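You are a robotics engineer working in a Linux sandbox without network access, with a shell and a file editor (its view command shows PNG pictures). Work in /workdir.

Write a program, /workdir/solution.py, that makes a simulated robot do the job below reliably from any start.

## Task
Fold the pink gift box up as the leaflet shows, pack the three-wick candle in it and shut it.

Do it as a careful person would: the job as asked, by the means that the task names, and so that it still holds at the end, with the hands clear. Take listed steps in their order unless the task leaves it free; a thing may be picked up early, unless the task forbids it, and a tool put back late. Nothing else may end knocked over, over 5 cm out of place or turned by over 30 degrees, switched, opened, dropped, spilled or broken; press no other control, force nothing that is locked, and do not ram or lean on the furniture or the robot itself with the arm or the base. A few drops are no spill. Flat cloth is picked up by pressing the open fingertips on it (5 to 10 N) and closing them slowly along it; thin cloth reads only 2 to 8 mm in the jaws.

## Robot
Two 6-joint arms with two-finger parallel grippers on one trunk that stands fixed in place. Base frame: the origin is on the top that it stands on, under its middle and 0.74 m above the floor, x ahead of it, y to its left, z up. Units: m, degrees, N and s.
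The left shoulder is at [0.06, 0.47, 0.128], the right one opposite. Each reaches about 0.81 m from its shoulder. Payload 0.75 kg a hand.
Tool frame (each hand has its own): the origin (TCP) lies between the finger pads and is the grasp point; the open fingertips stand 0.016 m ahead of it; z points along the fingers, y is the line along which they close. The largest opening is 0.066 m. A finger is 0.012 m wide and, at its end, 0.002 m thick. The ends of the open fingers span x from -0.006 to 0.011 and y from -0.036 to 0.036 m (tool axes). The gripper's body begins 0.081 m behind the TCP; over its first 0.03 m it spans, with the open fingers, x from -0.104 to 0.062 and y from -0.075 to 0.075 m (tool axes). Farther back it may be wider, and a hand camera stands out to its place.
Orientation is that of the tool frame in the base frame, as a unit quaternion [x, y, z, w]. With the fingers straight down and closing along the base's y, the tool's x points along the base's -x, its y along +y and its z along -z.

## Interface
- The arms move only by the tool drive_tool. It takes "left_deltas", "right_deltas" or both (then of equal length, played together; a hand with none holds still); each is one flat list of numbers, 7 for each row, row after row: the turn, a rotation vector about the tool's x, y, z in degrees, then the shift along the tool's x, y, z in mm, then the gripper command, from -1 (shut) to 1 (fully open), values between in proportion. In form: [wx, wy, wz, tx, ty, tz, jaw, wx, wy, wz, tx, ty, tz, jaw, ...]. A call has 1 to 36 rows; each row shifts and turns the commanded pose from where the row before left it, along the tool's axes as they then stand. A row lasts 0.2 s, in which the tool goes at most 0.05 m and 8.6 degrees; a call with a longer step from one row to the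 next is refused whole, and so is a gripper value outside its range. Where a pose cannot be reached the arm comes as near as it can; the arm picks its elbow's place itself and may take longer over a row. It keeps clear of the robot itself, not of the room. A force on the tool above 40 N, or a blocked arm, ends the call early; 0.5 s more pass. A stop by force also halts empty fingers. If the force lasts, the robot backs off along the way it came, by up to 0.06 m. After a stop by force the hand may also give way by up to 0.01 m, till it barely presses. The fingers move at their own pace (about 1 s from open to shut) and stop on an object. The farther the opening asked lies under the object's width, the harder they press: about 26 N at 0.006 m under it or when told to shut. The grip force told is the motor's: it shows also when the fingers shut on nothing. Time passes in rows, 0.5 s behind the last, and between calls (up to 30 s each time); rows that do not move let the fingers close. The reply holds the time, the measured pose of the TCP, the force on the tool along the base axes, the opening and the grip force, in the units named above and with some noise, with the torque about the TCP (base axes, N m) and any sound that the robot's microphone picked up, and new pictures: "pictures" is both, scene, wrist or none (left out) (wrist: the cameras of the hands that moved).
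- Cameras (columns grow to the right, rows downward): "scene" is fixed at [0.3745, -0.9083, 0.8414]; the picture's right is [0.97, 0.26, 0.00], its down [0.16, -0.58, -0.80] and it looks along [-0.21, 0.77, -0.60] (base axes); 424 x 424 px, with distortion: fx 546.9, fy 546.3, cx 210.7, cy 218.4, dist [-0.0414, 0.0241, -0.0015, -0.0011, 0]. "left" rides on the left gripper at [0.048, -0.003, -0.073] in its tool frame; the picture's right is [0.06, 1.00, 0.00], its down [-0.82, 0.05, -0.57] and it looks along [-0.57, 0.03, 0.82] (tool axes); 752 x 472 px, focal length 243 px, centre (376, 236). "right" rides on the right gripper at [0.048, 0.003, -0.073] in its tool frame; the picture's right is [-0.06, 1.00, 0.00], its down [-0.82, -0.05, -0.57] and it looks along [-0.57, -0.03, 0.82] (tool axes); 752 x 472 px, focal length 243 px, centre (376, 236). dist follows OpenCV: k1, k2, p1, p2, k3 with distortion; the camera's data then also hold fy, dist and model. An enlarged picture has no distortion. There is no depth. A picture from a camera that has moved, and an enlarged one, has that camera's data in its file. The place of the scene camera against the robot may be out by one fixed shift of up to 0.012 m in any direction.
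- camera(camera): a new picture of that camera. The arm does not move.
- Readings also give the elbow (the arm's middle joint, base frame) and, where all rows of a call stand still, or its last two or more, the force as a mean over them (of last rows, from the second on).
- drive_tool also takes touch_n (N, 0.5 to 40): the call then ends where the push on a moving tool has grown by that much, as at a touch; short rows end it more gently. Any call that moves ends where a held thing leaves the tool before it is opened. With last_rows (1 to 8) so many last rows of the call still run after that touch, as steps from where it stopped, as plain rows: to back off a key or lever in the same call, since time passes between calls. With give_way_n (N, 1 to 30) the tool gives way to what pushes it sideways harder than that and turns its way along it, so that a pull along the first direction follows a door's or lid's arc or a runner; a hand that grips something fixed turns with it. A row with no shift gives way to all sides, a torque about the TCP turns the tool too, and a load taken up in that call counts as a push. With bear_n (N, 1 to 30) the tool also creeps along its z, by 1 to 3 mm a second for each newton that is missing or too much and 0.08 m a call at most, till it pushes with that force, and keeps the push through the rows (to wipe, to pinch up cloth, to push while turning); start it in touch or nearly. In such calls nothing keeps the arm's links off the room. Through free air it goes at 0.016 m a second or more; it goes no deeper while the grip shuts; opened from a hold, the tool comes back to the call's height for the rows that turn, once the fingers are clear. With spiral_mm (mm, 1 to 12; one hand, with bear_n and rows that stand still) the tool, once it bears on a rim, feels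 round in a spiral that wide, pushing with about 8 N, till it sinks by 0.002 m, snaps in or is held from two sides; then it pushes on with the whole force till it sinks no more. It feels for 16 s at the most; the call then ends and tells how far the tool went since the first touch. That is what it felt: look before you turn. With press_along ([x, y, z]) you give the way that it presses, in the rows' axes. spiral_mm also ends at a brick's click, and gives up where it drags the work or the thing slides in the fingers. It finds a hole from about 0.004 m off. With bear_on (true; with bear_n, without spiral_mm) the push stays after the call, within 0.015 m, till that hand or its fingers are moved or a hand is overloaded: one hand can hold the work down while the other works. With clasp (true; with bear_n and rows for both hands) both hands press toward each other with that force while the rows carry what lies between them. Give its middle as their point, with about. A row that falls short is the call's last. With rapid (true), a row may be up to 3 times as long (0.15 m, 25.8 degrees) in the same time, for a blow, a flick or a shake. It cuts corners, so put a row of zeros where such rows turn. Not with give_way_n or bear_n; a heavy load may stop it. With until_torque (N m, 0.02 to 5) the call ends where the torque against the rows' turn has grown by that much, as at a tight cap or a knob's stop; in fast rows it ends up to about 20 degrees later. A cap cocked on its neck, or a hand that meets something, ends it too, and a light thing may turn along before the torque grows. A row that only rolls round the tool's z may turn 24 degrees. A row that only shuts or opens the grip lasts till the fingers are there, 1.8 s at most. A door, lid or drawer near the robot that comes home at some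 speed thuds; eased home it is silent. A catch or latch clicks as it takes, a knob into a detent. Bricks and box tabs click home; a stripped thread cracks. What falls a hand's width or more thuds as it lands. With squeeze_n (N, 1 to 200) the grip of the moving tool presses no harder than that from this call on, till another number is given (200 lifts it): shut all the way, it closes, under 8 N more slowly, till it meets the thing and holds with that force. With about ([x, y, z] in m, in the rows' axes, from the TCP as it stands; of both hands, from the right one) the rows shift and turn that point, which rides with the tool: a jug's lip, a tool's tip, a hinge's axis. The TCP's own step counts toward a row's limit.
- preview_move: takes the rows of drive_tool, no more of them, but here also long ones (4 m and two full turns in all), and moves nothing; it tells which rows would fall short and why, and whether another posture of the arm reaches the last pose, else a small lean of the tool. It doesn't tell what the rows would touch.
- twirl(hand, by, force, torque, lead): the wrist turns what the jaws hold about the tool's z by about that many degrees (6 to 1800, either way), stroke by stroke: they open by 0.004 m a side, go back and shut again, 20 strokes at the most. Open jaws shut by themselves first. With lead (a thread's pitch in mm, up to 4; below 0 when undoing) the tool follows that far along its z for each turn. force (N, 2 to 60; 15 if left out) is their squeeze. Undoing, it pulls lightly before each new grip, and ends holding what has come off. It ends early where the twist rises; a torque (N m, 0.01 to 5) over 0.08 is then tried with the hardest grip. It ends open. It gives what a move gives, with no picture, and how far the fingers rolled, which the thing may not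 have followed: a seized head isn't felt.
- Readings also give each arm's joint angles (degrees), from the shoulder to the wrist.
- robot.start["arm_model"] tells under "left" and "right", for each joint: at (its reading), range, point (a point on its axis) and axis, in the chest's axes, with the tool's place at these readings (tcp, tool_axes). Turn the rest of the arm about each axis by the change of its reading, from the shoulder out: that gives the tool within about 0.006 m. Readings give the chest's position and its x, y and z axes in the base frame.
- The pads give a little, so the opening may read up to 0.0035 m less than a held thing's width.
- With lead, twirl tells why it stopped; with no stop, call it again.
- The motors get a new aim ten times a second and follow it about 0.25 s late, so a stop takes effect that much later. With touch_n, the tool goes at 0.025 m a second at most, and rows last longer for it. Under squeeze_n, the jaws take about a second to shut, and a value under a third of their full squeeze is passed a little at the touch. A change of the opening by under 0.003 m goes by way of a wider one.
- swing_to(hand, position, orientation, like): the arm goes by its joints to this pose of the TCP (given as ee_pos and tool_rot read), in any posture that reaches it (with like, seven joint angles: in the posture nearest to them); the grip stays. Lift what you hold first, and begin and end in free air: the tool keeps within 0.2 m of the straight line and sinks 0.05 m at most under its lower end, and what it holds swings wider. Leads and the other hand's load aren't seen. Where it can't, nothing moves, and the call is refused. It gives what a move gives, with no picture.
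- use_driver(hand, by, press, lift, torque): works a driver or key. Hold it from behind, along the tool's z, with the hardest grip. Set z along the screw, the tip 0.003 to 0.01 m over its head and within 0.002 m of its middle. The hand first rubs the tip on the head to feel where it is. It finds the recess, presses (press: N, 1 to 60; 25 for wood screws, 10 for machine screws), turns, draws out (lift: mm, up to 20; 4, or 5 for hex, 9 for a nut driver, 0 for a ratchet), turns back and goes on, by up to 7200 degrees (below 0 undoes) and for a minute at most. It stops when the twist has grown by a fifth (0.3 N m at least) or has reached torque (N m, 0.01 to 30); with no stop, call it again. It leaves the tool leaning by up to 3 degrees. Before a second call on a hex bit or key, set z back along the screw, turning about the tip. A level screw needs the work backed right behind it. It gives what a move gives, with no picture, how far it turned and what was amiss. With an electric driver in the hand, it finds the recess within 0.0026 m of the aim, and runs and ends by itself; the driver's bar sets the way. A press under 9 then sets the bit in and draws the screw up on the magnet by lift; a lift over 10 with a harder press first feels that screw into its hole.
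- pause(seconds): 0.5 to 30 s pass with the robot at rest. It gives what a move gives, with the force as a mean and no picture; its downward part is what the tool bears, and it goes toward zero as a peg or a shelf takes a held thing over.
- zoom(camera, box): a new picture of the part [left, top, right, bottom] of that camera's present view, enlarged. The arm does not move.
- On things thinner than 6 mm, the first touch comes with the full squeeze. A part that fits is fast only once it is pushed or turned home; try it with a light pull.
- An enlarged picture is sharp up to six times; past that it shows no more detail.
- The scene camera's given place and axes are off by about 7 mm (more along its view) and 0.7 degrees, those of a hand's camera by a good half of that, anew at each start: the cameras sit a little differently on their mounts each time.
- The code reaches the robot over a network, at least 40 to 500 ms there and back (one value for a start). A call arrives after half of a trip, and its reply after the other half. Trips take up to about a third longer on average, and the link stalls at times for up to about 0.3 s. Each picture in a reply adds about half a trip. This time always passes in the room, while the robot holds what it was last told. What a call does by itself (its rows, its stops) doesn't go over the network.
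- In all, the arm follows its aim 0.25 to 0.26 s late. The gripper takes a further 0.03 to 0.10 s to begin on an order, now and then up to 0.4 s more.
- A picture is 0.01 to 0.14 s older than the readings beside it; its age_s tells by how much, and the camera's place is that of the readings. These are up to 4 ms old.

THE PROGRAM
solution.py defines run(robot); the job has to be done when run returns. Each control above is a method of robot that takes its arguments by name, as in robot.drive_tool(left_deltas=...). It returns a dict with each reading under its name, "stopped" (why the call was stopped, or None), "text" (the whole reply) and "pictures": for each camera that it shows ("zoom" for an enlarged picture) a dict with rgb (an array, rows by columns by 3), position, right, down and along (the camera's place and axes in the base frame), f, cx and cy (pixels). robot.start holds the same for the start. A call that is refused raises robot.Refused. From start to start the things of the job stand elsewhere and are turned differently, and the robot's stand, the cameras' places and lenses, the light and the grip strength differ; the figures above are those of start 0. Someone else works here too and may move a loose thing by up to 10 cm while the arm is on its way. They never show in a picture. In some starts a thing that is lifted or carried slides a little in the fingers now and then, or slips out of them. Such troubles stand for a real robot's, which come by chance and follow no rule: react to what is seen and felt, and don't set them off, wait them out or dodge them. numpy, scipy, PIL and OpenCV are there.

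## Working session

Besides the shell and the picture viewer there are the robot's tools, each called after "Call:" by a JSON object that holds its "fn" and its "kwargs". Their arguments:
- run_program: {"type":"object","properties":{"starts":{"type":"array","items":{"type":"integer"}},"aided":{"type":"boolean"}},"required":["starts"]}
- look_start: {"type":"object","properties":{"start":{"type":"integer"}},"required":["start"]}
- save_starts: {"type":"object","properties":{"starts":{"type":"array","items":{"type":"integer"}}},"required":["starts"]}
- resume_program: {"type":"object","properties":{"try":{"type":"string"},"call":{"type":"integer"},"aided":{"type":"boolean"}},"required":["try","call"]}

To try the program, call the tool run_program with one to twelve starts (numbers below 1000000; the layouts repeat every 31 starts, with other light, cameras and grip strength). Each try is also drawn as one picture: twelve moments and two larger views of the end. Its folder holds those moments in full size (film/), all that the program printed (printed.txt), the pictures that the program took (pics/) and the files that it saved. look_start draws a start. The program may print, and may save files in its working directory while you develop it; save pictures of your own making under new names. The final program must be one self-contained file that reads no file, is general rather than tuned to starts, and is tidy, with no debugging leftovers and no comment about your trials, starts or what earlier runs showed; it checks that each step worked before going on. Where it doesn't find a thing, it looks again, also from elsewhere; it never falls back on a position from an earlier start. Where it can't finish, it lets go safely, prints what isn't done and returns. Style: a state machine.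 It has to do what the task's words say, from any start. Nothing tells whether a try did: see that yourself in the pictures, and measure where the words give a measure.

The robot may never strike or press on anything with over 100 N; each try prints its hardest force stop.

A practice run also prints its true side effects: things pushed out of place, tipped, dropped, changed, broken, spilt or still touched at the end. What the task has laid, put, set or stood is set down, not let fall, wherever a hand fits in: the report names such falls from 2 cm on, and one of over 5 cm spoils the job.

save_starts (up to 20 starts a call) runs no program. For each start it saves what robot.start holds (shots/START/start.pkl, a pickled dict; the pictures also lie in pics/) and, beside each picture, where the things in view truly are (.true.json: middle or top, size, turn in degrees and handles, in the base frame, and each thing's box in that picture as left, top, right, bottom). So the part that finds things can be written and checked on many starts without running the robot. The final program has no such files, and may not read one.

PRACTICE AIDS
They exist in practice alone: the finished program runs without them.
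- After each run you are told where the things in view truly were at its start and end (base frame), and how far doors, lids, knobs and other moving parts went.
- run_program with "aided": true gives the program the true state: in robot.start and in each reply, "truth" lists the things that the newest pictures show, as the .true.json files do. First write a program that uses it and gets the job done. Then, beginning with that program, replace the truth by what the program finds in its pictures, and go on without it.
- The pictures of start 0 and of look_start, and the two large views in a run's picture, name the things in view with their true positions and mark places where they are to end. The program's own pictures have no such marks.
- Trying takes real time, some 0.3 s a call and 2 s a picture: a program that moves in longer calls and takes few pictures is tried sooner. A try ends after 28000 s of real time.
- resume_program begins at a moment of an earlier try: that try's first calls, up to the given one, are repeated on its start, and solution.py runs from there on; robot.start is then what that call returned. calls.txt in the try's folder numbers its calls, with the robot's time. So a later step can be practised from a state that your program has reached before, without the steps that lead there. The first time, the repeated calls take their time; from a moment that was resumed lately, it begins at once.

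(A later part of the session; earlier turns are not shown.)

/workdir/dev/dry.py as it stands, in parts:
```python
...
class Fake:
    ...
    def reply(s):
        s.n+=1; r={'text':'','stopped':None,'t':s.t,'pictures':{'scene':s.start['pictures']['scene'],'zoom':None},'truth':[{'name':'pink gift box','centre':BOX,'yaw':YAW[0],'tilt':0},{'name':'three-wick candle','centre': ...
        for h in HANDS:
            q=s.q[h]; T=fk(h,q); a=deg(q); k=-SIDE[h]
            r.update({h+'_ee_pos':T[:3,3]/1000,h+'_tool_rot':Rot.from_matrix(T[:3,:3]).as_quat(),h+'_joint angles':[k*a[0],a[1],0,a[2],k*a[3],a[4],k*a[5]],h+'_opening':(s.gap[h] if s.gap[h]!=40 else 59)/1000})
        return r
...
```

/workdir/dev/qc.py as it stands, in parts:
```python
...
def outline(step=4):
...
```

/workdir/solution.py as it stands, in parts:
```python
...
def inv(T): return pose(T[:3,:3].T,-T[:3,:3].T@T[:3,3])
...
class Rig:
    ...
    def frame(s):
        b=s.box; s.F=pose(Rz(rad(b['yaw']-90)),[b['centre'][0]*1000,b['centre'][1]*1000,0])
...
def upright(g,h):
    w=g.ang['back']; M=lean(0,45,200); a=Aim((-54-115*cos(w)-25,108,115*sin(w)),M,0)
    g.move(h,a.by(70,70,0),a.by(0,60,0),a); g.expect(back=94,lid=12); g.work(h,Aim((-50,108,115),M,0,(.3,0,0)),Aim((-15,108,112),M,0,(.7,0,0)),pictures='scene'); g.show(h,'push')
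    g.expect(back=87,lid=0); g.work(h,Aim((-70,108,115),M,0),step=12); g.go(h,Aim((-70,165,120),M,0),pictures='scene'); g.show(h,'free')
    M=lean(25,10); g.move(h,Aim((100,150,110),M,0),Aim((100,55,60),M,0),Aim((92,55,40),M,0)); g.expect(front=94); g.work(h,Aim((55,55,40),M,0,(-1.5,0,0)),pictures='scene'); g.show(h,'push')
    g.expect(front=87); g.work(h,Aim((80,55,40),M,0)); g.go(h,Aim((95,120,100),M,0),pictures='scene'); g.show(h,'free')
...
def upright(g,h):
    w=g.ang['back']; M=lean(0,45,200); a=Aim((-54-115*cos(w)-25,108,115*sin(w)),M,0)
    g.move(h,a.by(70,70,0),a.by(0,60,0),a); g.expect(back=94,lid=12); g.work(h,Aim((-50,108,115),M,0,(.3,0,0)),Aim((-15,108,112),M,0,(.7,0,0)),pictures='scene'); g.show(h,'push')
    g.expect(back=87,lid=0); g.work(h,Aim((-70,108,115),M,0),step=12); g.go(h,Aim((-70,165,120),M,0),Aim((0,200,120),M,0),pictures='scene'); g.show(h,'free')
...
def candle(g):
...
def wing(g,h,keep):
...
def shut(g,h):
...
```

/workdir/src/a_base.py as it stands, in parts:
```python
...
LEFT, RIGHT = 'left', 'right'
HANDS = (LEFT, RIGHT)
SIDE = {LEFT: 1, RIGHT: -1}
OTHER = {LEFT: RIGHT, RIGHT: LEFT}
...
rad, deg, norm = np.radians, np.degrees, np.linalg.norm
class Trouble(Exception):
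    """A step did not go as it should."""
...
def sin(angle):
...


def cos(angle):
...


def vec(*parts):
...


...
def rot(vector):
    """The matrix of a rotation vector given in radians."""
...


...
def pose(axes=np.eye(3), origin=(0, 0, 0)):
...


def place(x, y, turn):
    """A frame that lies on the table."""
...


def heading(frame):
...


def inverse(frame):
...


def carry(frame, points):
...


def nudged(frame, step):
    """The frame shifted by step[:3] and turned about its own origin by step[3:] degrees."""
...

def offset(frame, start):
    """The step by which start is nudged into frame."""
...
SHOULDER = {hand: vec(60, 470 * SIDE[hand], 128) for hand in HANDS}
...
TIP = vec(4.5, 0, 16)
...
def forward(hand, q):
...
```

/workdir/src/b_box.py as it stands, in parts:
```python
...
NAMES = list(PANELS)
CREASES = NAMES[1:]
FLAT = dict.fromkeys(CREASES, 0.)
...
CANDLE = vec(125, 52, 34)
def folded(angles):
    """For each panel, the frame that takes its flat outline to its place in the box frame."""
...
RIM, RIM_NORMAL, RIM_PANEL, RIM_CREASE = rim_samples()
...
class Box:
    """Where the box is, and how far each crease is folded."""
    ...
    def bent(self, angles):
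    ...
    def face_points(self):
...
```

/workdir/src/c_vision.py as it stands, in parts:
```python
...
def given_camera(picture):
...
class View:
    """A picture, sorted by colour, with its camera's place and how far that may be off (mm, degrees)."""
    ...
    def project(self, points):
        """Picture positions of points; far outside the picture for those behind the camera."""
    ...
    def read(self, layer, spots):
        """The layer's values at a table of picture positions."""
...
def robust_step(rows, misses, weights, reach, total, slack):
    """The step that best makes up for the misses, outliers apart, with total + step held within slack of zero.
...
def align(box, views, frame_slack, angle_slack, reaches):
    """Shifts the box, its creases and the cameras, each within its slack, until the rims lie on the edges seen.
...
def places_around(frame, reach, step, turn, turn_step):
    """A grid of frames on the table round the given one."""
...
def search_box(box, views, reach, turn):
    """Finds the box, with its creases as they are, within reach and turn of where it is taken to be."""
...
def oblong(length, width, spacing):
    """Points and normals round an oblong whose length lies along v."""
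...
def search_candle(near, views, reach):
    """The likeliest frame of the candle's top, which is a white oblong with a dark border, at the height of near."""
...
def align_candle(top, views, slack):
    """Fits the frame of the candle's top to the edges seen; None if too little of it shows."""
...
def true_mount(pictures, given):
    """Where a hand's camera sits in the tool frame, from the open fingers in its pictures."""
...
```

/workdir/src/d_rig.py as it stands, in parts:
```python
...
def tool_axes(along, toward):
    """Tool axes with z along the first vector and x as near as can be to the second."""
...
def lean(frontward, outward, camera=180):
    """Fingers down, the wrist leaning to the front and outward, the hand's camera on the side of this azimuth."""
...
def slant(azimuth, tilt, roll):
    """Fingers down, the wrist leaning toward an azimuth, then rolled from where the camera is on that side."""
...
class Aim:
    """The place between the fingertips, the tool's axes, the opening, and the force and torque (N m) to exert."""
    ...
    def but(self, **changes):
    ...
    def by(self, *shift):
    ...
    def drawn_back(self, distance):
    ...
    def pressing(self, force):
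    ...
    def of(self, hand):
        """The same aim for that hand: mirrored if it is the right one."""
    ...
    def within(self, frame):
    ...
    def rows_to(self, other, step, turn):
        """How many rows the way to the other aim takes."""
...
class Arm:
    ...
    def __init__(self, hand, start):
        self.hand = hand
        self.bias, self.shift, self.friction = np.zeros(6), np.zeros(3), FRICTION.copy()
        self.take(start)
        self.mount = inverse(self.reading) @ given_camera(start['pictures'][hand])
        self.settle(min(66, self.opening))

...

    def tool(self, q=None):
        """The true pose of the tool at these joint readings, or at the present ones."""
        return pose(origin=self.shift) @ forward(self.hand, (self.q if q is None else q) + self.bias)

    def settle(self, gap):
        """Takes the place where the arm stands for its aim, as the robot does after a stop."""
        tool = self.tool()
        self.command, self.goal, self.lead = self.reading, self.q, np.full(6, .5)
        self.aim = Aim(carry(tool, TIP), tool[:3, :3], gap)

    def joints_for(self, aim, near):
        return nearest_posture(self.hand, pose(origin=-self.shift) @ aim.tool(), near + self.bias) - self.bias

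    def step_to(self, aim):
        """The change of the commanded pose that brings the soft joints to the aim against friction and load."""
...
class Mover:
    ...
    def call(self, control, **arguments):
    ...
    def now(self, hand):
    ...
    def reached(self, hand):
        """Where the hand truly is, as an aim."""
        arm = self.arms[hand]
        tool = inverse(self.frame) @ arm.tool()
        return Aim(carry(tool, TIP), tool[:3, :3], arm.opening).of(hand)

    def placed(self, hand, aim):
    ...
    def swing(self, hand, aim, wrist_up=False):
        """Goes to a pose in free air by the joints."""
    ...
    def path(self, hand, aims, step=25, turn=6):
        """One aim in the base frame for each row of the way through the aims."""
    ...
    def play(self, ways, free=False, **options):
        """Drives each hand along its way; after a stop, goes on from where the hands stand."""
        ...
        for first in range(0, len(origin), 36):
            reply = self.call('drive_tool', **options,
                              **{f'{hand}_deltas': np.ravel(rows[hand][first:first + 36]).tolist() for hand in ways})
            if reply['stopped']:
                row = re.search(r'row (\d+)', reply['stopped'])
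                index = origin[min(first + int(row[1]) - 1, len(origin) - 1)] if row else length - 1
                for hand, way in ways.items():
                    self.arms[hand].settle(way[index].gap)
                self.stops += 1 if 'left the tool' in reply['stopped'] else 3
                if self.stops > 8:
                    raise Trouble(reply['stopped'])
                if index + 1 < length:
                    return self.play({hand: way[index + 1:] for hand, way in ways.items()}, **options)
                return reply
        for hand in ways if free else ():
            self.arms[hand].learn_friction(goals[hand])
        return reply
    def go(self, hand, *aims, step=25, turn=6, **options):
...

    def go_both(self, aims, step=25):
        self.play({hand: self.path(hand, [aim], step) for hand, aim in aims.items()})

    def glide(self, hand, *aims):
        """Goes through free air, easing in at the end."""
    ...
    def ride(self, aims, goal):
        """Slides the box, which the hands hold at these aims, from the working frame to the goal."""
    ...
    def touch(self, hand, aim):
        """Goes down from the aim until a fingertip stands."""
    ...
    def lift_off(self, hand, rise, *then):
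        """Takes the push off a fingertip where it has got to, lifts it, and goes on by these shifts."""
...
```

View /workdir/pics/m1.png

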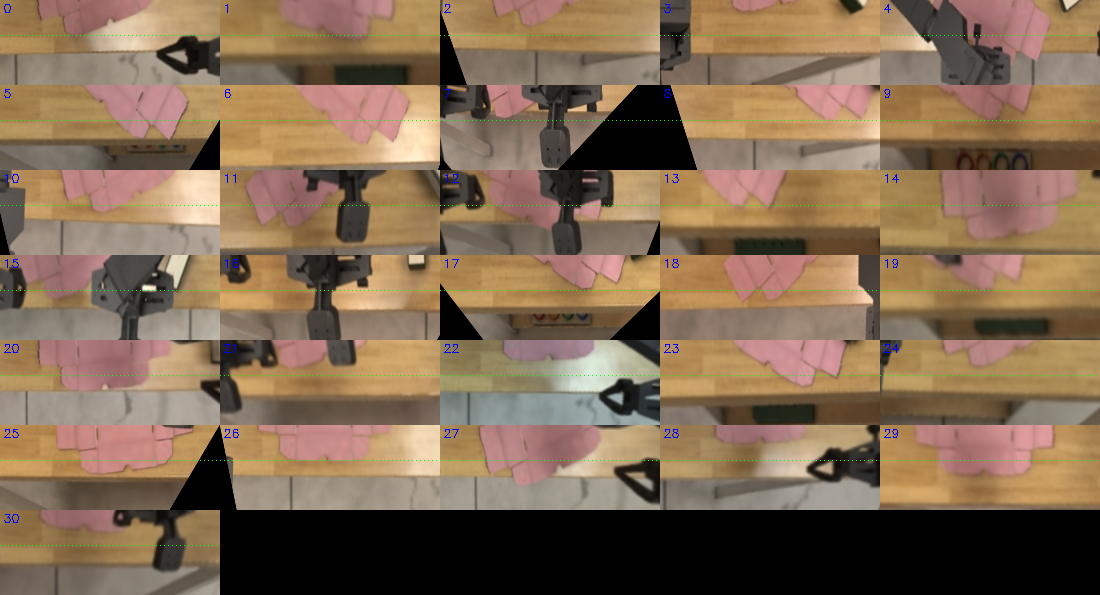

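```bash
cd /workdir/src; python3 - <<'E'
s=open('d_rig.py').read()
s=s.replace("self.stops += 1 if 'left the tool' in reply['stopped'] else 3","self.stops += 1 if 'left the tool' in reply['stopped'] else 9 if free else 3")
s=s.replace('''    def go_both(self, aims, step=25):
        self.play({hand: self.path(hand, [aim], step) for hand, aim in aims.items()})
''','''    def go_both(self, aims, step=25, free=False):
        self.play({hand: self.path(hand, [aim], step) for hand, aim in aims.items()}, free)
''')
s=s.replace('''        tool = self.tool()
        self.command, self.goal, self.lead = self.reading, self.q, np.full(6, .5)
        self.aim = Aim(carry(tool, TIP), tool[:3, :3], gap)
''','''        self.command, self.goal, self.lead = self.reading, self.q, np.full(6, .5)
        self.aim = self.aim_at(self.q, gap)

    def aim_at(self, q, gap):
        tool = self.tool(q)
        return Aim(carry(tool, TIP), tool[:3, :3], gap)
''')
s=s.replace('''    def tool(self, q=None):
        """The true pose of the tool at these joint readings, or at the present ones."""
        return pose(origin=self.shift) @ forward(self.hand, (self.q if q is None else q) + self.bias)
''','''    def tool(self, q):
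        """The true pose of the tool at these joint readings."""
        return pose(origin=self.shift) @ forward(self.hand, q + self.bias)
''')
s=s.replace('''        tool = inverse(self.frame) @ arm.tool()
        return Aim(carry(tool, TIP), tool[:3, :3], arm.opening).of(hand)
''','''        return arm.aim_at(arm.q, arm.opening).within(inverse(self.frame)).of(hand)
''')
open('d_rig.py','w').write(s)
E
cat > c_track.py <<'E'
def track(box, views, unsure):
    """The box as the views show it, from how it is expected to be; None if they do not bear that out."""
    slack = {name: 8 if name in unsure else 2 for name in CREASES}
    box, fitting, _ = align(box, views, (10, 10, .5, .3, .3, 4), slack, (14, 9, 6, 4, 3, 2))
    return box if fitting > 40 else None


E
cat > e_look.py <<'E'
# ----------------------------------------------------------------------------------------------------- looking

REST = Aim((250, 200, 150), lean(0, 30, 90), 66)
ARM_SLACK = np.r_[[3.] * 6, .6, .6, .6, .25, .25, .25, 1.5, 2, 2.5]
SCENE_SLACK = vec(15, 15, 15, .7, .7, .7)


@dataclass
class Sighting:
    """Where a camera stood, seen from the flat blank in one of its places, with the weights of that measurement."""
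    camera: str
    joints: np.ndarray
    blank: int
    frame: np.ndarray
    weights: np.ndarray


def sight_blank(box, view, noise):
    """The frame and the weights of a sighting; None if the view shows too little of the blank."""
    box = search_box(box, [view], 48, 16)
    _, fitting, told = align(box, [view], [1e-3] * 6, {}, (20, 14, 10, 7, 5, 3, 2, 2))
    if fitting < 120:
        return None
    axes = np.kron(np.eye(2), box.frame[:3, :3])
    spread = np.linalg.inv(axes.T @ told[-6:, -6:] @ axes + 1e-4 * np.eye(6)) + np.diag(np.repeat(noise, 3) ** 2)
    return inverse(box.frame) @ view.camera, np.linalg.cholesky(np.linalg.inv(spread)).T


class Rig(Mover):
    """The arms and the cameras, with what they last showed of the box and the candle."""

    def __init__(self, robot):
        super().__init__(robot)
        self.given_scene = given_camera(robot.start['pictures']['scene'])
        self.overview = View(robot.start['pictures']['scene'], self.given_scene, (0, 0))
        self.mounts, self.sightings, self.blanks = {}, [], []
        self.box = self.candle = self.holder = None
        self.table_level = 0

    def rest(self, *hands):
        frame, self.frame = self.frame, np.eye(4)
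        try:
            for hand in hands:
                if self.now(hand).rows_to(REST.but(gap=self.now(hand).gap), 5, 2) > 1:
                    self.swing(hand, REST)
                self.arms[hand].aim = self.arms[hand].aim.but(gap=66)
        finally:
            self.frame = frame

    def hand_pictures(self, hands):
        return self.play({hand: [self.arms[hand].aim] for hand in hands}, pictures='wrist')['pictures']

    def hand_views(self, hands):
        pictures = self.hand_pictures(hands)
        return [View(pictures[hand], self.arms[hand].tool(self.arms[hand].q) @ self.arms[hand].mount, (.8, .15))
                for hand in hands]

    def scene_view(self, points, margin, slack=(.3, .015)):
        """An enlarged picture of the scene camera that takes in the points, with a margin round them."""
        spots, size = self.overview.project(points), min(self.overview.pink.shape) - 1
        scale = self.overview.focal / norm(np.mean(points, 0) - self.overview.camera[:3, 3])
        half = np.clip(np.ptp(spots, axis=0).max() / 2 + margin * scale, 36, size / 2)
        middle = np.clip((spots.min(0) + spots.max(0)) / 2, half, size - half)
        picture = self.call('zoom', camera='scene', box=np.r_[middle - half, middle + half].astype(int).tolist())
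        picture = picture['pictures']['zoom']
        return View(picture, self.overview.camera @ inverse(self.given_scene) @ given_camera(picture), slack)

    def survey(self, tour):
        """Pictures the flat blank from the poses of the tour, and learns from that how arms and cameras are off."""
        x, y = self.box.frame[:2, 3]
        self.frame = place(np.clip(x, 200, 240), np.clip(y, -60, 60), 0)
        shots = []
        for aim in tour:
            self.go_both({hand: aim for hand in HANDS}, step=35, free=True)
            pictures = self.hand_pictures(HANDS)
            shots += [(hand, arm.q, pictures[hand]) for hand, arm in self.arms.items()]
        self.rest(*HANDS)
        for hand, arm in self.arms.items():
            if hand not in self.mounts:
                arm.mount = self.mounts[hand] = true_mount([shot[2] for shot in shots if shot[0] == hand], arm.mount)
        found = [(hand, q, sight_blank(self.box, View(picture, self.arms[hand].tool(q) @ self.arms[hand].mount, (25, 5)),
                                       (.5, .12))) for hand, q, picture in shots]
        found.append(('scene', None, sight_blank(self.box, self.scene_view(self.box.face_points(), 70, (15, 1)),
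                                                 (.3, .005))))
        fresh = [Sighting(camera, q, len(self.blanks), *seen) for camera, q, seen in found if seen]
        blanks, agree = self.calibrate(self.sightings + fresh, self.blanks + [self.box.frame])
        fresh = [seen for seen, agrees in zip(fresh, agree[len(self.sightings):]) if agrees]
        if min(sum(seen.camera == hand for seen in fresh) for hand in HANDS) < .6 * len(tour):
            raise Trouble('the pictures of the blank do not agree')
        self.sightings, self.blanks = self.sightings + fresh, blanks
        self.believe(Box(blanks[-1], self.box.angles))

    def calibrate(self, sightings, blanks):
        """Fits joint offsets, camera mounts and the blank's places; gives those, and which sightings agree."""
        slack = np.r_[ARM_SLACK, ARM_SLACK, SCENE_SLACK, np.tile((60, 60, 8), len(blanks))]

        def adopt(values):
            for arm, own in zip(self.arms.values(), values[:30].reshape(2, 15)):
                arm.bias, arm.shift = rad(own[:6]), own[12:] - 2 * Z
                arm.mount = nudged(self.mounts[arm.hand], own[6:12])
            self.overview.camera = nudged(self.given_scene, values[30:36])
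            return [nudged(frame, (x, y, 0, 0, 0, turn)) for frame, (x, y, turn) in zip(blanks, values[36:].reshape(-1, 3))]

        def misses(values):
            frames, out = adopt(values), []
            for seen in sightings:
                arm = self.arms.get(seen.camera)
                camera = arm.tool(seen.joints) @ arm.mount if arm else self.overview.camera
                out += [*seen.weights @ offset(seen.frame, inverse(frames[seen.blank]) @ camera)]
            return np.array(out)

        total = np.zeros(len(slack))
        for width in (60, 20, 10, 10):
            miss = misses(total)
            rows = np.array([(miss - misses(total + step)) * 1e3 for step in np.eye(len(slack)) * 1e-3]).T
            total += robust_step(rows, miss, np.ones(len(miss)), width, total, slack)[0]
        agree = norm(misses(total).reshape(-1, 6), axis=1) < 6
        for arm in self.arms.values():
            arm.aim = arm.aim_at(arm.goal, arm.aim.gap)
        return adopt(total), agree

    def believe(self, box):
        self.frame = place(*box.frame[:2, 3], heading(box.frame))
        self.box = Box(self.frame, box.angles)

    def look(self, expected=None):
        """Measures the box with all cameras, the free hands at rest; expected gives the creases that were worked on."""
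        expected = expected or {}
        box = Box(self.frame, self.box.angles).bent(expected)
        self.rest(*(hand for hand in HANDS if hand != self.holder))
        views = self.hand_views(HANDS) + [self.scene_view(box.face_points(), 25)]
        found = track(box, views, expected)
        if not found:
            views = self.hand_views(HANDS) + [self.scene_view(box.face_points(), 130)]
            found = track(search_box(box, views, 128, 40), views, CREASES)
        if not found:
            self.box = box
            raise Trouble('the box is not where it should be')
        self.believe(found)

    def confirm(self, hand):
        """Makes sure, with the camera of a hand that is about to touch the box, that the box is still in its place."""
        found = track(self.box, self.hand_views([hand]), ())
        if not found or norm(offset(found.frame, self.frame) * (1, 1, 0, 0, 0, 2)) > 6:
            raise Trouble('the box has moved')


E
cat > f_steps.py <<'E'
# ----------------------------------------------------------------------------------------- steps: the flat blank

WALLS = {'front': 1, 'back': -1}
STATION = {'front': place(172, -10, 8), 'back': place(217, -45, 48)}
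BENCH = place(215, 0, 0)
TOURS = ([Aim((30, 150, 120), lean(0, 25, 90), 66), Aim((-10, 140, 105), lean(-15, 33, 55), 66),
          Aim((50, 135, 110), lean(20, 15, 120), 66), Aim((0, 135, 115), lean(3, 6, 175), 66),
          Aim((0, 140, 100), lean(-14, 25, 215), 66)],
         [Aim((40, 140, 100), lean(22, 30, 110), 66), Aim((30, 125, 90), lean(0, 5, 150), 66),
          Aim((-10, 130, 85), lean(10, 40, 190), 66), Aim((10, 120, 90), lean(-12, 15, 225), 66),
          Aim((20, 125, 100), lean(4, 30, 262), 66)])


def find_blank(rig):
    rig.rest(*sorted(HANDS, key=lambda hand: rig.now(hand).point[1]))
    middle = Box(BENCH, FLAT)
    views = rig.hand_views(HANDS) + [rig.scene_view(middle.face_points(), 200)]
    rig.believe(search_box(middle, views, 208, 180))
    rig.survey(TOURS[min(len(rig.blanks), 1)])


def survey_again(rig):
    rig.survey(TOURS[1])


def drag_blank(rig):
    """Slides the blank to where its front wall is raised, with a fingertip on each side wall."""
    start = heading(rig.frame)
    goal = place(*STATION['front'][:2, 3], start + np.clip(heading(STATION['front']) - start, -60, 60))
    spread = np.clip(125 * np.tan(rad(start + heading(goal)) / 2), -40, 40)
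    aims = {hand: Aim((spread * SIDE[hand], 125, 3), slant(90, 8, -90), 0) for hand in HANDS}
    for hand in HANDS:
        rig.swing(hand, aims[hand].by(0, 0, 120))
    rig.confirm(RIGHT)
    rig.go_both({hand: aim.by(0, 0, 12) for hand, aim in aims.items()})
    pressed = {hand: aim.pressing(5) for hand, aim in aims.items()}
    rig.go_both(pressed, step=6)
    rig.ride(pressed, goal)
    ends = {hand: aim.but(point=(*rig.reached(hand).point[:2], 3)) for hand, aim in aims.items()}
    rig.go_both({hand: aim.by(0, 0, 14) for hand, aim in ends.items()}, step=12)
    rig.go_both({hand: aim.by(0, 0, 120) for hand, aim in ends.items()})
    rig.look()


def straddle(pin, tilt, gap=66):
    """The inner fingertip at pin, the outer one gap farther out and raised by tilt."""
    return Aim(pin + vec(0, cos(tilt), sin(tilt)) * gap / 2, tool_axes((0, sin(tilt), -cos(tilt)), -X), gap)


def tip_heights(rig, hand):
    """Heights of the inner and the outer fingertip."""
    aim = rig.reached(hand)
    half = aim.axes[:, 1] * np.sign(aim.axes[1, 1]) * aim.gap / 2
    return aim.point[2] - half[2], aim.point[2] + half[2]


def flip_ear(rig, wall, hand=RIGHT):
    """Pins a flat wall with one finger and turns its ear up by the edge with the other, so that it stays raised."""
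    pin = vec(74 * WALLS[wall], 75, 0)
    aim = straddle(pin + 6.6 * Z, -5.7)
    rig.swing(hand, aim.by(0, 0, 70))
    rig.confirm(hand)
    rig.glide(hand, aim.by(0, 0, 7))
    rig.touch(hand, aim)
    table = tip_heights(rig, hand)[1]
    aim = straddle(pin + (table + 3) * Z, 1)
    rig.go(hand, aim.by(0, 0, 6), step=6, turn=3)
    rig.touch(hand, aim)
    pin[2] = tip_heights(rig, hand)[0]
    level, rig.table_level = deg((table + .2 - pin[2]) / 66), pin[2] - 3
    for attempt in range(2):
        if attempt:
            rig.go(hand, straddle(pin, level).by(0, 0, 40))
            rig.glide(hand, straddle(pin, level).by(0, 0, 7))
            rig.go(hand, straddle(pin, level), step=4)
        rig.go(hand, straddle(pin, level).pressing(8), step=4, turn=1)
        rig.play({hand: [rig.placed(hand, straddle(pin, level, 60).pressing(8).but(gap=40))] * 5}, squeeze_n=4.5)
        gap = rig.arms[hand].opening
        if gap > 50:
            rig.go(hand, *(straddle(pin, tilt, gap - less).pressing(8).but(gap=40) for tilt, less in ((19, 1), (38, 3))),
                   step=3, turn=2.5)
        held, aim = rig.arms[hand].opening >= 46, rig.now(hand).pressing(0).but(gap=66)
        rig.play({hand: [rig.placed(hand, aim.by(0, 0, rise)) for rise in (0, 0, 4, 8)]}, squeeze_n=200)
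        rig.go(hand, aim.drawn_back(15).by(0, 0, 18), straddle(pin + 60 * Z, 10), step=15)
        if held:
            break
    rig.look({f'{hand} {wall} ear': 20 if held else 8})


def fingertip(corner, axes, gap, side, push=(0, 0, 0)):
    """The aim at which the fingertip on the side v = side has its lowest corner there."""
    point = corner - axes[:, 1] * np.sign(axes[1, 1] * side) * gap / 2 + axes[:, 0] * 5.5 * np.clip(axes[2, 0] * 8, -1, 1)
    return Aim(point, axes, gap, push)


def poke(corner, axes, way, force=0):
    """The aim at which the shut fingertips' corner that leads along the way is there, pushing with that force."""
    return Aim(corner - axes[:, :2] @ (np.clip(way @ axes[:, :2] * 5, -1, 1) * (5.5, 1.5)), axes, 0, force * way)


def wall_ways(wall, angle):
    """The way up a wall at this angle, and the way that it moves as it is raised farther."""
    sign = WALLS[wall]
    return vec(sign * cos(angle), 0, sin(angle)), vec(-sign * sin(angle), 0, cos(angle))


def on_ear(rig, wall, angle, gap=0, force=0):
    """The fingers astride the ear of a wall at this angle; the ear turns as the wall rises, to spare the wrist."""
    up, onward = wall_ways(wall, angle)
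    ear, skew = np.interp(angle, (0, 30, 90, 135, 153), (48, 43, 0, -25, -35)), 26.5 - WALLS[wall] / 2
    along = Y * cos(ear) + onward * sin(ear)
    return Aim(vec(54 * WALLS[wall], 85, 1.5 + rig.table_level) + 24 * up + 14 * along,
               tool_axes(-along * cos(skew) - up * sin(skew), -up), gap).pressing(force)


def raise_wall(rig, wall, hand=RIGHT):
    """Takes a wall by its raised ear and folds it well past upright, so that it springs back to about upright."""
    other, pinch = OTHER[hand], on_ear(rig, wall, 0)

    def under(v, height):
        return fingertip(vec(78 * WALLS[wall], v, rig.table_level + height), pinch.axes, 32, 1)

    rig.swing(hand, under(160, 60), wrist_up=True)
    pin = Aim((5, 0, 4), slant(70, 25, -150), 0)
    rig.swing(other, pin.by(10, 30, 120))
    rig.glide(other, pin.by(0, 0, 60), pin.by(0, 0, 10))
    rig.go(other, pin, pin.pressing(7), step=6)
    rig.confirm(hand)
    rig.glide(hand, under(150, 6))
    rig.go(hand, under(142, 2), under(120, 2.5), pinch.but(gap=20), step=5)
    rig.go(hand, pinch, step=10)
    rig.lift_off(other, 90, (40, 160, 40))
    if rig.arms[hand].opening < .8:
        raise Trouble(f'the ear of the {wall} wall is not between the fingers')
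    rig.go(hand, *(on_ear(rig, wall, angle, force=2) for angle in (15, 30, 45, 60, 75, 90, 105, 120, 130)),
           on_ear(rig, wall, 138, force=4), step=6, turn=4)
    if wall == 'back' and rig.arms[hand].opening > .8:
        return press_back_wall(rig, hand)
    rig.go(hand, *(on_ear(rig, wall, angle, force=force) for angle, force in ((142, 5), (135, 3), (110, 2), (88, 2))),
           step=8, turn=5)
    aim = on_ear(rig, wall, 88, gap=30)
    rig.go(hand, aim, aim.drawn_back(40), aim.drawn_back(45).by(0, 0, 60), step=12)
    rig.look({wall: 75, f'{hand} {wall} ear': 0, f'{other} {wall} ear': 0})


def press_back_wall(rig, hand):
    """Presses the back wall, which this hand holds folded over, on down with both hands, and lets it come back."""
    other = OTHER[hand]
    axes = {hand: lean(-10, 24, 250), other: lean(-6, 16, 205)}

    def on_wall(angle, axes, force=0, off=0):
        up, onward = wall_ways('back', angle)
        return poke(vec(-54, 48, 1.5) + 45 * up - onward * (1.5 + off), axes, onward).pressing(force)

    def following(angle):
        return lean(np.interp(angle, (95, 150), (-33, -10)), np.interp(angle, (95, 150), (0, 24)), 250)

    rig.swing(other, on_wall(136, axes[other]).by(20, 60, 100))
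    rig.glide(other, on_wall(136, axes[other], off=12))
    rig.go(other, on_wall(138, axes[other], 3), step=5)
    aim = rig.now(hand).pressing(0).but(gap=24)
    rig.go(hand, aim, aim.drawn_back(35), aim.drawn_back(45).by(0, 0, 60), step=12)
    rig.swing(hand, on_wall(138, axes[hand]).by(-20, 50, 100))
    rig.glide(hand, on_wall(138, axes[hand], off=10))
    for angle, force in ((150, 6), (164, 11), (150, 3)):
        rig.go_both({each: on_wall(angle, axes[each], force) for each in HANDS}, step=4)
    rig.lift_off(other, 80, (110, 120, 40))
    rig.go(hand, *(on_wall(angle, following(angle), 1) for angle in (135, 120, 105)), on_wall(92, following(92)),
           on_wall(85, following(85), off=12), step=8)
    aim = on_wall(85, following(85), off=20)
    rig.go(hand, aim.by(0, 10, 30), aim.by(-10, 130, 50).but(axes=lean(-15, 0, 250)),
           aim.by(80, 170, 70).but(axes=lean(0, 10, 250)))
    rig.look({'back': 87, f'{hand} back ear': -14, f'{other} back ear': -14})


# ---------------------------------------------------------------------------------------- steps: ears and sides

ON_FRONT = Aim((54, 38, 29.5), lean(0, 25, 270), 0)


def let_go(rig):
    hand, rig.holder = rig.holder, None
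    if hand:
        aim = rig.now(hand).pressing(0)
        rig.go(hand, aim, aim.but(gap=36).by(5, 0, 0), aim.but(gap=36).by(8, 25, 60), aim.but(gap=36).by(20, 90, 100),
               step=20)
        rig.rest(hand)


def hold(rig, hand, goal=BENCH):
    """Takes the front wall in this hand, slides the box to the goal by it, and holds it down there."""
    if rig.holder != hand:
        let_go(rig)
        out = 28 * cos(rig.box.angles['front'])
        astride = ON_FRONT.by(out, 0, 0).but(gap=44)
        rig.swing(hand, astride.by(2, 30, 102))
        rig.confirm(hand)
        rig.glide(hand, astride.by(2, 16, 37), astride)
        rig.go(hand, ON_FRONT.by(out / 2, 0, 0), step=14)
        if rig.arms[hand].opening < .8:
            raise Trouble('the front wall is not between the fingers')
        rig.holder = hand
    elif apart(rig.frame, goal) < 15:
        return
    rig.ride({hand: ON_FRONT}, goal)
    rig.go(hand, ON_FRONT.by(0, 0, -1).pressing(6), step=4)
    rig.look({'front': 90})


def apart(frame, other):
    """By about how much the box's walls stand elsewhere in one frame than in the other."""
    return norm(offset(frame, other) * (1, 1, 0, 0, 0, 2))


def slide_to_back_station(rig):
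    """Slides the box to where its lid clears the robot's trunk as the back wall rises."""
    hold(rig, RIGHT, STATION['back'])
    let_go(rig)
    rig.look({'front': 75})


def fold_ear(rig, hand, wall):
    """Pushes an ear in, well past its place, and lets it come back."""
    hold(rig, OTHER[hand])
    up, inward = wall_ways(wall, rig.box.angles[wall])

    def behind(angle, force=0, reach=34, off=5):
        def at(*values):
            return np.interp(angle, (-35, 0, 75, 150), values)

        axes = (lean(at(24, 20, 5, -10), at(15, 15, 22, 14)) if wall == 'front' else
                lean(at(2, 8, 24, 33), at(40, 38, 31, 20), at(235, 220, 203, 180)))
        back = Y * sin(angle) - inward * cos(angle)
        return Aim(vec(54 * WALLS[wall], 85, 1.5) + 22 * up + reach * (Y * cos(angle) + inward * sin(angle)) + off * back,
                   axes, 0, -force * back * (1, 1, 0))

    rig.swing(hand, Aim((60, 160, 110), lean(20, 15), 0))
    if wall == 'front':
        rig.glide(hand, behind(-35, 0, 38, 20).by(0, 0, 60), behind(-35, 0, 38, 15))
    else:
        rig.glide(hand, behind(0, 0, 78, 22).by(60, 0, 30), behind(0, 0, 76, 22).by(0, 0, 10), behind(-35, 0, 70, 12),
                  behind(-35, 0, 40, 12))
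    rig.work(hand, *(behind(angle, .7) for angle in (-30, 0, 30, 60, 90, 115, 135, 150 if wall == 'front' else 160)), step=9)
    rig.work(hand, behind(120), behind(90), behind(80, off=22), step=14)
    rig.go(hand, behind(80, off=40).by(0, 0, 50), behind(80, off=70).by(20, 0, 90))
    rig.look({f'{hand} {wall} ear': 85, wall: rig.box.angles[wall]})


def right_back_wall(rig, hand):
    """Pushes the back wall upright by the lid's wing."""
    hold(rig, OTHER[hand])
    angle, axes = rig.box.angles['back'], lean(0, 45, 200)
    start = Aim((-79 - 105 * cos(angle), 106, 105 * sin(angle)), axes, 0)
    rig.swing(hand, Aim((0, 200, 120), axes, 0))
    rig.glide(hand, start.by(0, 60, 0), start)
    rig.work(hand, Aim((-55, 106, 105), axes, 0, .3 * X), Aim((-25, 106, 103), axes, 0, .7 * X))
    rig.work(hand, Aim((-70, 106, 105), axes, 0))
    rig.go(hand, Aim((-70, 165, 115), axes, 0), Aim((0, 200, 120), axes, 0))
    rig.look({'back': 87, f'{hand} wing': 15, 'lid': 2})


def on_side(outer, top, inner, reach, force=0, gap=50, side=-1, along=0):
    """A fingertip on the back of a side's inner wall, so far from its crease, with the three creases at these angles."""
    angle = outer + top + inner
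    corner = vec(np.interp(angle, (0, 120), (22, 8)),
                 88.3 + 53 * cos(outer) + 6.8 * cos(outer + top) + reach * cos(angle) + 2 * sin(angle),
                 1.5 + 53 * sin(outer) + 6.8 * sin(outer + top) + reach * sin(angle) - 2 * cos(angle))
    axes = lean(np.interp(angle, (30, 100, 160), (10, 20, 14)),
                np.interp(angle, (40, 80, 120, 180, 235), (45, 40, 22, 12, 0)))
    return fingertip(corner, axes, gap, side,
                     force * vec(0, -sin(angle), cos(angle)) + along * vec(0, cos(angle), sin(angle)))


def side_creases(hand, *angles):
    return dict(zip((f'{hand} outer', f'{hand} top', f'{hand} inner'), angles))


def raise_side(rig, hand):
    """Tips the box by its front wall to get a finger under a side, and folds that side up and over."""
    other = OTHER[hand]
    hold(rig, other)
    lift, shift = (20, 0) if rig.box.angles[f'{other} outer'] > 80 else (30, -4)
    grip = rig.now(other)

    def scoop(angle, depth, rise):
        axes = on_side(angle, 0, 0, 0).axes
        return fingertip(vec(22, 88.3 + 110 * cos(angle), 110 * sin(angle) + rise) + axes[:, 2] * depth, axes, 50, 1)

    def tipped(share):
        return grip.by(shift * share, 0, (lift + 1) * share).pressing(6 * (share < .15))

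    start = scoop(0, 19, 16)
    rig.swing(hand, start.by(0, 28, 90))
    rig.glide(hand, start.by(0, 28, 4))
    rig.go(other, tipped(1), step=8)
    rig.go(hand, start, step=6)
    way = rig.path(hand, [scoop(8, 18, 12), scoop(16, 17, 7), scoop(24, 16, 2), scoop(32, 15, 0)], 6, 4)
    rig.play({hand: way, other: [rig.placed(other, tipped(share)) for share in np.linspace(1, 0, len(way) + 1)[1:]]})
    rig.work(hand, *(on_side(*stage, gap=40, side=1) for stage in (
        (45, 4, 4, 32, 1), (65, 5, 5, 33, 1), (86, 8, 7, 34, 1), (90, 25, 9, 35, 2), (90, 55, 9, 36, 2))), step=6)
    rig.work(hand, *(on_side(*stage, gap=40, side=1) for stage in ((85, 35, 3, 38), (60, 25, 0, 42), (40, 18, 0, 66))),
             step=14)
    rig.go(hand, rig.now(hand).by(0, 30, 40))
    rig.look(side_creases(hand, 47, 22, 2))


def roll_side(rig, hand):
    """Rolls a raised side's inner wall over the ears and squeezes it down against the outer wall."""
    hold(rig, OTHER[hand])
    outer, top = (rig.box.angles[f'{hand} {part}'] for part in ('outer', 'top'))
    start = on_side(min(outer, 60) - 15, min(top, 30) - 4, 0, 66)
    rig.swing(hand, start.by(0, 20, 50))
    rig.glide(hand, start)
    rig.work(hand, on_side(min(outer, 60) - 5, min(top, 30) - 2, 0, 34), *(on_side(*stage) for stage in (
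        (60, 35, 3, 32, 1), (86, 50, 6, 33, 1), (90, 70, 10, 35, 2), (90, 90, 12, 37, 2, 48), (90, 90, 30, 39, 2, 44))), step=6)
    for inner, gap in ((48, 37), (64, 28), (76, 20), (90, 10), (90, 0)):
        rig.go(hand, on_side(90, 90, inner, 40, 2 * cos(inner), max(gap, 12), along=2 * sin(inner)).but(gap=gap), step=5)
    aim = rig.now(hand).pressing(0).but(gap=40)
    rig.go(hand, aim, aim.by(0, 0, 90), aim.by(20, 70, 110), step=14)
    rig.look({**side_creases(hand, 90, 78, 102), 'back': 86})


def seat_side(rig, hand):
    """Presses on a side's ridge until its tabs click into the floor."""
    aim = Aim((8, 82.5, 57), lean(16, 0, 270), 0)
    if rig.holder == hand:
        let_go(rig)
    rig.swing(hand, aim.by(25, 30, 70))
    rig.confirm(hand)
    rig.glide(hand, aim.by(0, 0, 10))
    rig.heard = ''
    for force in (5, 10):
        rig.go(hand, aim.pressing(force), step=4)
    rig.lift_off(hand, 50, (30, 60, 30))
    rig.look(side_creases(hand, 90, 90, 90))
    return 'click' in rig.heard


# ------------------------------------------------------------------------------------------- steps: the candle

CANDLE_RIM = oblong(CANDLE[0], CANDLE[1], 12)[0]
ON_TABLE = (20, 20, 1.5, .7, .7, 10)


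def find_candle(rig, near=None):
    """Finds the candle on the table, with a hand's camera from one place after another."""
    spots = [(130, 280 * SIDE[hand]) for hand in HANDS] + [(200, 150), (200, -150), (60, 200), (60, -200)]
    for x, y in ([near[:2, 3]] if near is not None else []) + spots:
        hand, rig.frame = LEFT if y > 0 else RIGHT, np.eye(4)
        rig.rest(OTHER[hand])
        rig.swing(hand, Aim((max(x, 100) + 60, np.clip(abs(y), 200, 260), 150), lean(10, 0, 0), 66))
        around = pose(origin=(x, y, CANDLE[2]))
        views = rig.hand_views([hand]) + [rig.scene_view(carry(around, CANDLE_RIM), 150)]
        rig.frame = rig.box.frame
        rig.candle = align_candle(search_candle(around, views, 168), views, ON_TABLE)
        if rig.candle is not None:
            return
    raise Trouble('the candle is not to be seen')


def take_candle(rig):
    """Grips the candle across its middle and lifts it a little; gives the hand."""
    hand = LEFT if rig.candle[1, 3] > 0 else RIGHT
    for _ in range(4):
        seen, x, y = rig.candle, *rig.candle[:2, 3]
        wanted = deg(np.arctan2(SHOULDER[hand][1] - y, SHOULDER[hand][0] - x)) - 90 * SIDE[hand]
        rig.frame = place(x, y, wanted + (heading(seen) - wanted + 90) % 180 - 90)
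        grip = Aim((0, 0, seen[2, 3] - 18), lean(0, 0, 90), 66)
        rig.swing(hand, grip.by(0, 0, 120))
        rig.glide(hand, grip.by(0, 0, 55))
        views = rig.hand_views([hand])
        rig.candle = align_candle(search_candle(seen, views, 16), views, ON_TABLE)
        if rig.candle is None or norm(rig.candle[:2, 3] - (x, y)) > 12:
            rig.go(hand, grip.by(0, 0, 130))
            find_candle(rig, seen)
            continue
        rig.frame = place(*rig.candle[:2, 3], wanted + (heading(rig.candle) - wanted + 90) % 180 - 90)
        rig.glide(hand, grip.by(0, 0, 30), grip)
        rig.go(hand, grip.but(gap=0), step=40)
        if abs(rig.arms[hand].opening - CANDLE[1] + 2) < 5:
            rig.go(hand, grip.but(gap=0).by(0, 0, 12), step=6)
            return hand
        rig.go(hand, grip, grip.by(0, 0, 130))
        find_candle(rig, seen)
    raise Trouble('the candle could not be gripped')


def distance_to(outline, points):
    """The least distance of the points from the convex hull of the outline; below zero inside it."""
    hull = cv2.convexHull(outline[:, :2].astype('f4'))
    return -max(cv2.pointPolygonTest(hull, (float(x), float(y)), True) for x, y in points[:, :2])


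def room_for(rig, frame):
    """How far a candle there would be from where the blank is yet to slide, and from where the hands work later."""
    rim, start = carry(frame, CANDLE_RIM), rig.box.frame
    way = [nudged(start, offset(STATION['front'], start) * share) for share in np.linspace(0, 1, 5)]
    swept = np.vstack([carry(each, RIM[::6]) for each in way])
    work = vec((130, 230), (170, 400), (330, 400), (330, -400), (170, -400), (130, -230), (-60, -175), (-60, 175))
    return norm(swept[:, None, :2] - np.vstack([rim, frame[None, :3, 3]])[:, :2], axis=2).min(), distance_to(work, rim)


def candle_in_the_way(rig):
    from_blank, from_work = room_for(rig, rig.candle)
    return from_blank < 14 if len(rig.blanks) < 2 and not at_station(rig, 'front') else from_work < 0


def at_station(rig, wall):
    return apart(rig.box.frame, STATION[wall]) < 18


def park_candle(rig):
    """Sets the candle down clear of the blank and, if it can be, of the work."""
    shoulder = SHOULDER[LEFT if rig.candle[1, 3] > 0 else RIGHT]

    def merit(frame):
        rim = carry(frame, CANDLE_RIM)
        reach = norm(frame[:2, 3] - shoulder[:2])
        if reach < 165 or norm(rim[:, :2] - shoulder[:2], axis=1).min() < 118 or not -50 < rim[:, 0].min() < rim[:, 0].max() < 265:
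            return -np.inf
        from_blank, from_work = room_for(rig, frame)
        return 20 * min(from_blank, 24) + 2 * np.clip(from_work, -60, 20) + .3 * min(reach, 240)

    spot = max(places_around(place(110, shoulder[1] * .7, 0), 140, 20, 75, 30), key=merit)
    hand = take_candle(rig)
    carried = rig.now(hand)
    wanted = deg(np.arctan2(shoulder[1] - spot[1, 3], shoulder[0] - spot[0, 3])) - 90 * SIDE[hand]
    rig.ride({hand: carried}, place(*spot[:2, 3], wanted + (heading(spot) - wanted + 90) % 180 - 90))
    down = carried.but(point=(0, 0, 15))
    rig.go(hand, down, step=4)
    rig.go(hand, down.but(gap=66), down.but(gap=66).by(0, 0, 120), step=20)
    find_candle(rig, spot)
    rig.look()


def pack_candle(rig):
    """Sets the candle down in the middle of the box, leaning the hand clear of the lid."""
    let_go(rig)
    find_candle(rig, rig.candle)
    hand = take_candle(rig)
    rig.go(hand, rig.now(hand).by(0, 0, 66), step=14)
    rig.frame = rig.box.frame
    inside = Aim((0, 0, 23), lean(8, 0, 90), 0)
    rig.go(hand, inside.by(30, 190, 72), inside.by(25, 0, 68), step=14, turn=5)
    if rig.arms[hand].opening < CANDLE[1] - 8:
        raise Trouble('the candle has slipped out of the fingers')
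    rig.go(hand, inside.by(0, 0, 62), inside.by(0, 0, 10), step=14, turn=5)
    rig.go(hand, inside.by(0, 0, -1), step=4)
    inside = inside.but(gap=59)
    rig.go(hand, inside, step=20)
    rig.go(hand, inside.by(4, 0, 30), inside.by(20, 0, 70), step=14)
    views = rig.hand_views([hand])
    rig.go(hand, inside.by(40, 150, 110))
    rig.candle = align_candle(search_candle(nudged(rig.frame, np.r_[0, 0, CANDLE[2] + 3, 0, 0, 0]), views, 32), views, ON_TABLE)
    rig.look({'lid': 0})


# ---------------------------------------------------------------------------------------------- steps: the lid

def lid_frame(rig, tip=0):
    """Takes aims written for an upright lid to the lid as it is, tipped forward by so much."""
    lid = NAMES.index('lid')
    return (folded({**FLAT, 'back': min(rig.box.angles['back'], 90), 'lid': tip})[lid]
            @ inverse(folded({**FLAT, 'back': 90})[lid]))


def on_wing(angle, reach=33, off=0):
    """One fingertip behind a wing at this angle, the other behind the lid."""
    tip = vec(-54 + reach * sin(angle) - (2 + off) * cos(angle), 77 + reach * cos(angle) + (2 + off) * sin(angle), 100)
    gap = np.interp(angle, (0, 90, 180), (16, 6, 3)) + max(0, tip[0] + 54)
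    return Aim(tip - X * gap / 2, lean(0, np.interp(angle, (0, 150), (34, 54)), 270), gap)


def overfold_wing(rig, hand, last):
    """Rolls a wing over toward the lid as far as the last angle, while the other hand holds the box."""
    hold(rig, OTHER[hand])
    lid = lid_frame(rig, rig.box.angles['lid'])
    start = on_wing(min(rig.box.angles[f'{hand} wing'], 0), 36, 22).within(lid)
    rig.swing(hand, start.by(70, 70, 40))
    rig.glide(hand, start.by(0, 60, 15), start)
    rig.work(hand, *(on_wing(angle).within(lid).but(push=2 * vec(cos(angle), -sin(angle), 0) * (angle < 120))
                     for angle in (0, 25, 50, 75, 95, 115, 135, last)))
    return lid


def leave_wing(rig, hand, lid):
    rig.go(hand, *(aim.within(lid) for aim in (on_wing(150, 31), on_wing(130, 36), on_wing(100, 38), on_wing(90, 38, 14))),
           step=10)
    rig.go(hand, on_wing(90, 38, 40).within(lid).by(0, 10, 25), on_wing(90, 38, 60).within(lid).by(60, 20, 40))


def fold_wing(rig, hand):
    leave_wing(rig, hand, overfold_wing(rig, hand, 160))
    rig.look({f'{hand} wing': 92, 'lid': 2})


def on_tuck(angle, turn, reach=30, off=0):
    """One fingertip on the tuck flap of an upright lid, the other behind the lid, the hand turned by so much."""
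    tip = vec(-54 + reach * sin(angle) - (1.5 + off) * cos(angle), 8, 159.2 + reach * cos(angle) + (1.5 + off) * sin(angle))
    across = vec(cos(turn), 0, -sin(turn))
    gap = max(16, (tip[0] + 55.5) / across[0] + np.interp(angle, (80, 110), (5, 0)))
    return Aim(tip - across * gap / 2, rot(Y * rad(turn)) @ lean(0, 18, 90), gap)


def shut_lid(rig, hand):
    """Folds the tuck flap while the other hand holds the lid by its folded wing, and lowers the lid into the box."""
    other = OTHER[hand]
    flat = on_wing(178).but(gap=0)
    rig.go(other, flat.within(overfold_wing(rig, other, 155)), step=6)
    let_go(rig)
    if rig.arms[other].opening < 3.5:
        raise Trouble('the lid and its wing are not between the fingers')
    lid = lid_frame(rig, 15)
    rig.go(other, flat.within(lid), step=6, turn=3)
    start = on_tuck(0, -15, 36, 14).within(lid)
    rig.swing(hand, start.by(40, 110, 50))
    rig.glide(hand, start.by(0, 40, 40), start)
    rig.go(hand, *(on_tuck(*stage).within(lid) for stage in (
        (0, -15, 35), (25, -15, 34), (50, -18, 33), (75, -24, 32), (95, -30, 31), (110, -34, 30))), step=7)
    leave_wing(rig, other, lid)
    rig.go(hand, *(on_tuck(110, -36).within(lid_frame(rig, tip)) for tip in (30, 45, 55, 64, 70, 74)), step=7, turn=3)
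    aim = rig.now(hand)
    aim = aim.by(*8 * aim.axes[:, 1] * np.sign(aim.axes[0, 1])).but(gap=aim.gap + 16)
    rig.go(hand, aim, aim.by(0, 0, 45), step=12)
    press_lid(rig, hand)


def press_lid(rig, hand):
    def on_lid(angle, force=0, off=0):
        down = vec(cos(angle), 0, -sin(angle))
        return poke(vec(-54 + 90 * sin(angle), 0, 54.5 + 90 * cos(angle)) - (1.5 + off) * down, lean(0, 15, 200), down, force)

    rig.glide(hand, on_lid(65, off=25))
    rig.go(hand, on_lid(72, 1), on_lid(82, 3), on_lid(92, 6), step=5)
    rig.lift_off(hand, 60, (0, 120, 40))
    rig.look({'lid': 90, 'tuck': 100, f'{OTHER[hand]} wing': 100})


E
cat > g_main.py <<'E'
# ----------------------------------------------------------------------------------------------- state machine

def candle_packed(rig):
    return rig.candle is not None and (abs(carry(inverse(rig.box.frame), rig.candle[:3, 3])[:2]) < (30, 25)).all()


def next_step(rig, seated):
    """The first step, with its arguments, that the box and the candle as last seen still need; None when all is done."""
    if not rig.blanks:
        return find_blank,
    angles = rig.box.angles
    if rig.candle is None:
        return find_candle,
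    if not candle_packed(rig) and len(seated) < 2 and candle_in_the_way(rig):
        return park_candle,
    if angles['front'] < 50:
        if not at_station(rig, 'front'):
            return drag_blank,
        if len(rig.blanks) < 2:
            return survey_again,
    elif angles['back'] < 50 and not at_station(rig, 'back'):
        return slide_to_back_station,
    for wall in WALLS:
        if angles[wall] < 50:
            return (raise_wall if angles[f'right {wall} ear'] > 12 else flip_ear), wall
    rolled = [hand for hand in HANDS if angles[f'{hand} outer'] > 80 and angles[f'{hand} top'] > 55]
    for hand in HANDS:
        for wall in WALLS:
            if hand not in rolled and angles[f'{hand} {wall} ear'] < 65:
                return fold_ear, hand, wall
    for hand in (RIGHT, LEFT):
        if hand not in rolled:
            if angles['back'] < 79 and not rolled:
                return right_back_wall, hand
            return (roll_side if angles[f'{hand} outer'] > 25 else raise_side), hand
    for hand in HANDS:
        if hand not in seated:
            return seat_side, hand
    if angles['lid'] > 85:
        return None
    if not candle_packed(rig):
        return pack_candle,
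    if angles['right wing'] < 82:
        return fold_wing, RIGHT
    return shut_lid, RIGHT


def back_away(rig):
    """Lets go, and takes both hands up and out to their places of rest."""
    rig.stops, rig.holder, rig.frame = 0, None, np.eye(4)
    for hand in HANDS:
        aim = rig.reached(hand)
        aim = aim.but(gap=min(66, aim.gap + 20))
        if aim.point[2] < 140 or aim.point[1] < 150:
            out = aim.drawn_back(40)
            out = out.but(point=(*out.point[:2], max(out.point[2], 110)))
            rig.go(hand, aim, step=20, squeeze_n=200)
            rig.go(hand, aim.drawn_back(40), out, out.by(20, max(0, 190 - out.point[1]), 30), step=14)
        rig.rest(hand)
    if rig.box:
        rig.frame = rig.box.frame


def run(robot):
    rig, seated, tries = Rig(robot), set(), {}
    while step := next_step(rig, seated):
        action, *arguments = step
        tries[step] = tries.get(step, 0) + 1
        if tries[step] > (6 if action is flip_ear else 3):
            print('Not done:', action.__name__, *arguments)
            return back_away(rig)
        try:
            rig.stops = 0
            if action(rig, *arguments) and action is seat_side:
                seated.add(arguments[0])
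        except Trouble as trouble:
            print(action.__name__, *arguments, '-', trouble)
            back_away(rig)
            if rig.blanks:
                rig.look()
    print('The candle is packed and the box is shut.')
E
cat > ../dev/mk2.sh <<'E'
#!/bin/bash
# mk2.sh [extra files] : solution.py from src
cd /workdir/src; cat a_base.py b_box.py c_vision.py c_track.py d_rig.py e_look.py f_steps.py g_main.py "$@" > ../solution.py; python3 -m py_compile ../solution.py
E
chmod +x ../dev/mk2.sh; ../dev/mk2.sh; wc ../solution.py
```

```text
 1528  8991 72366 ../solution.py
```

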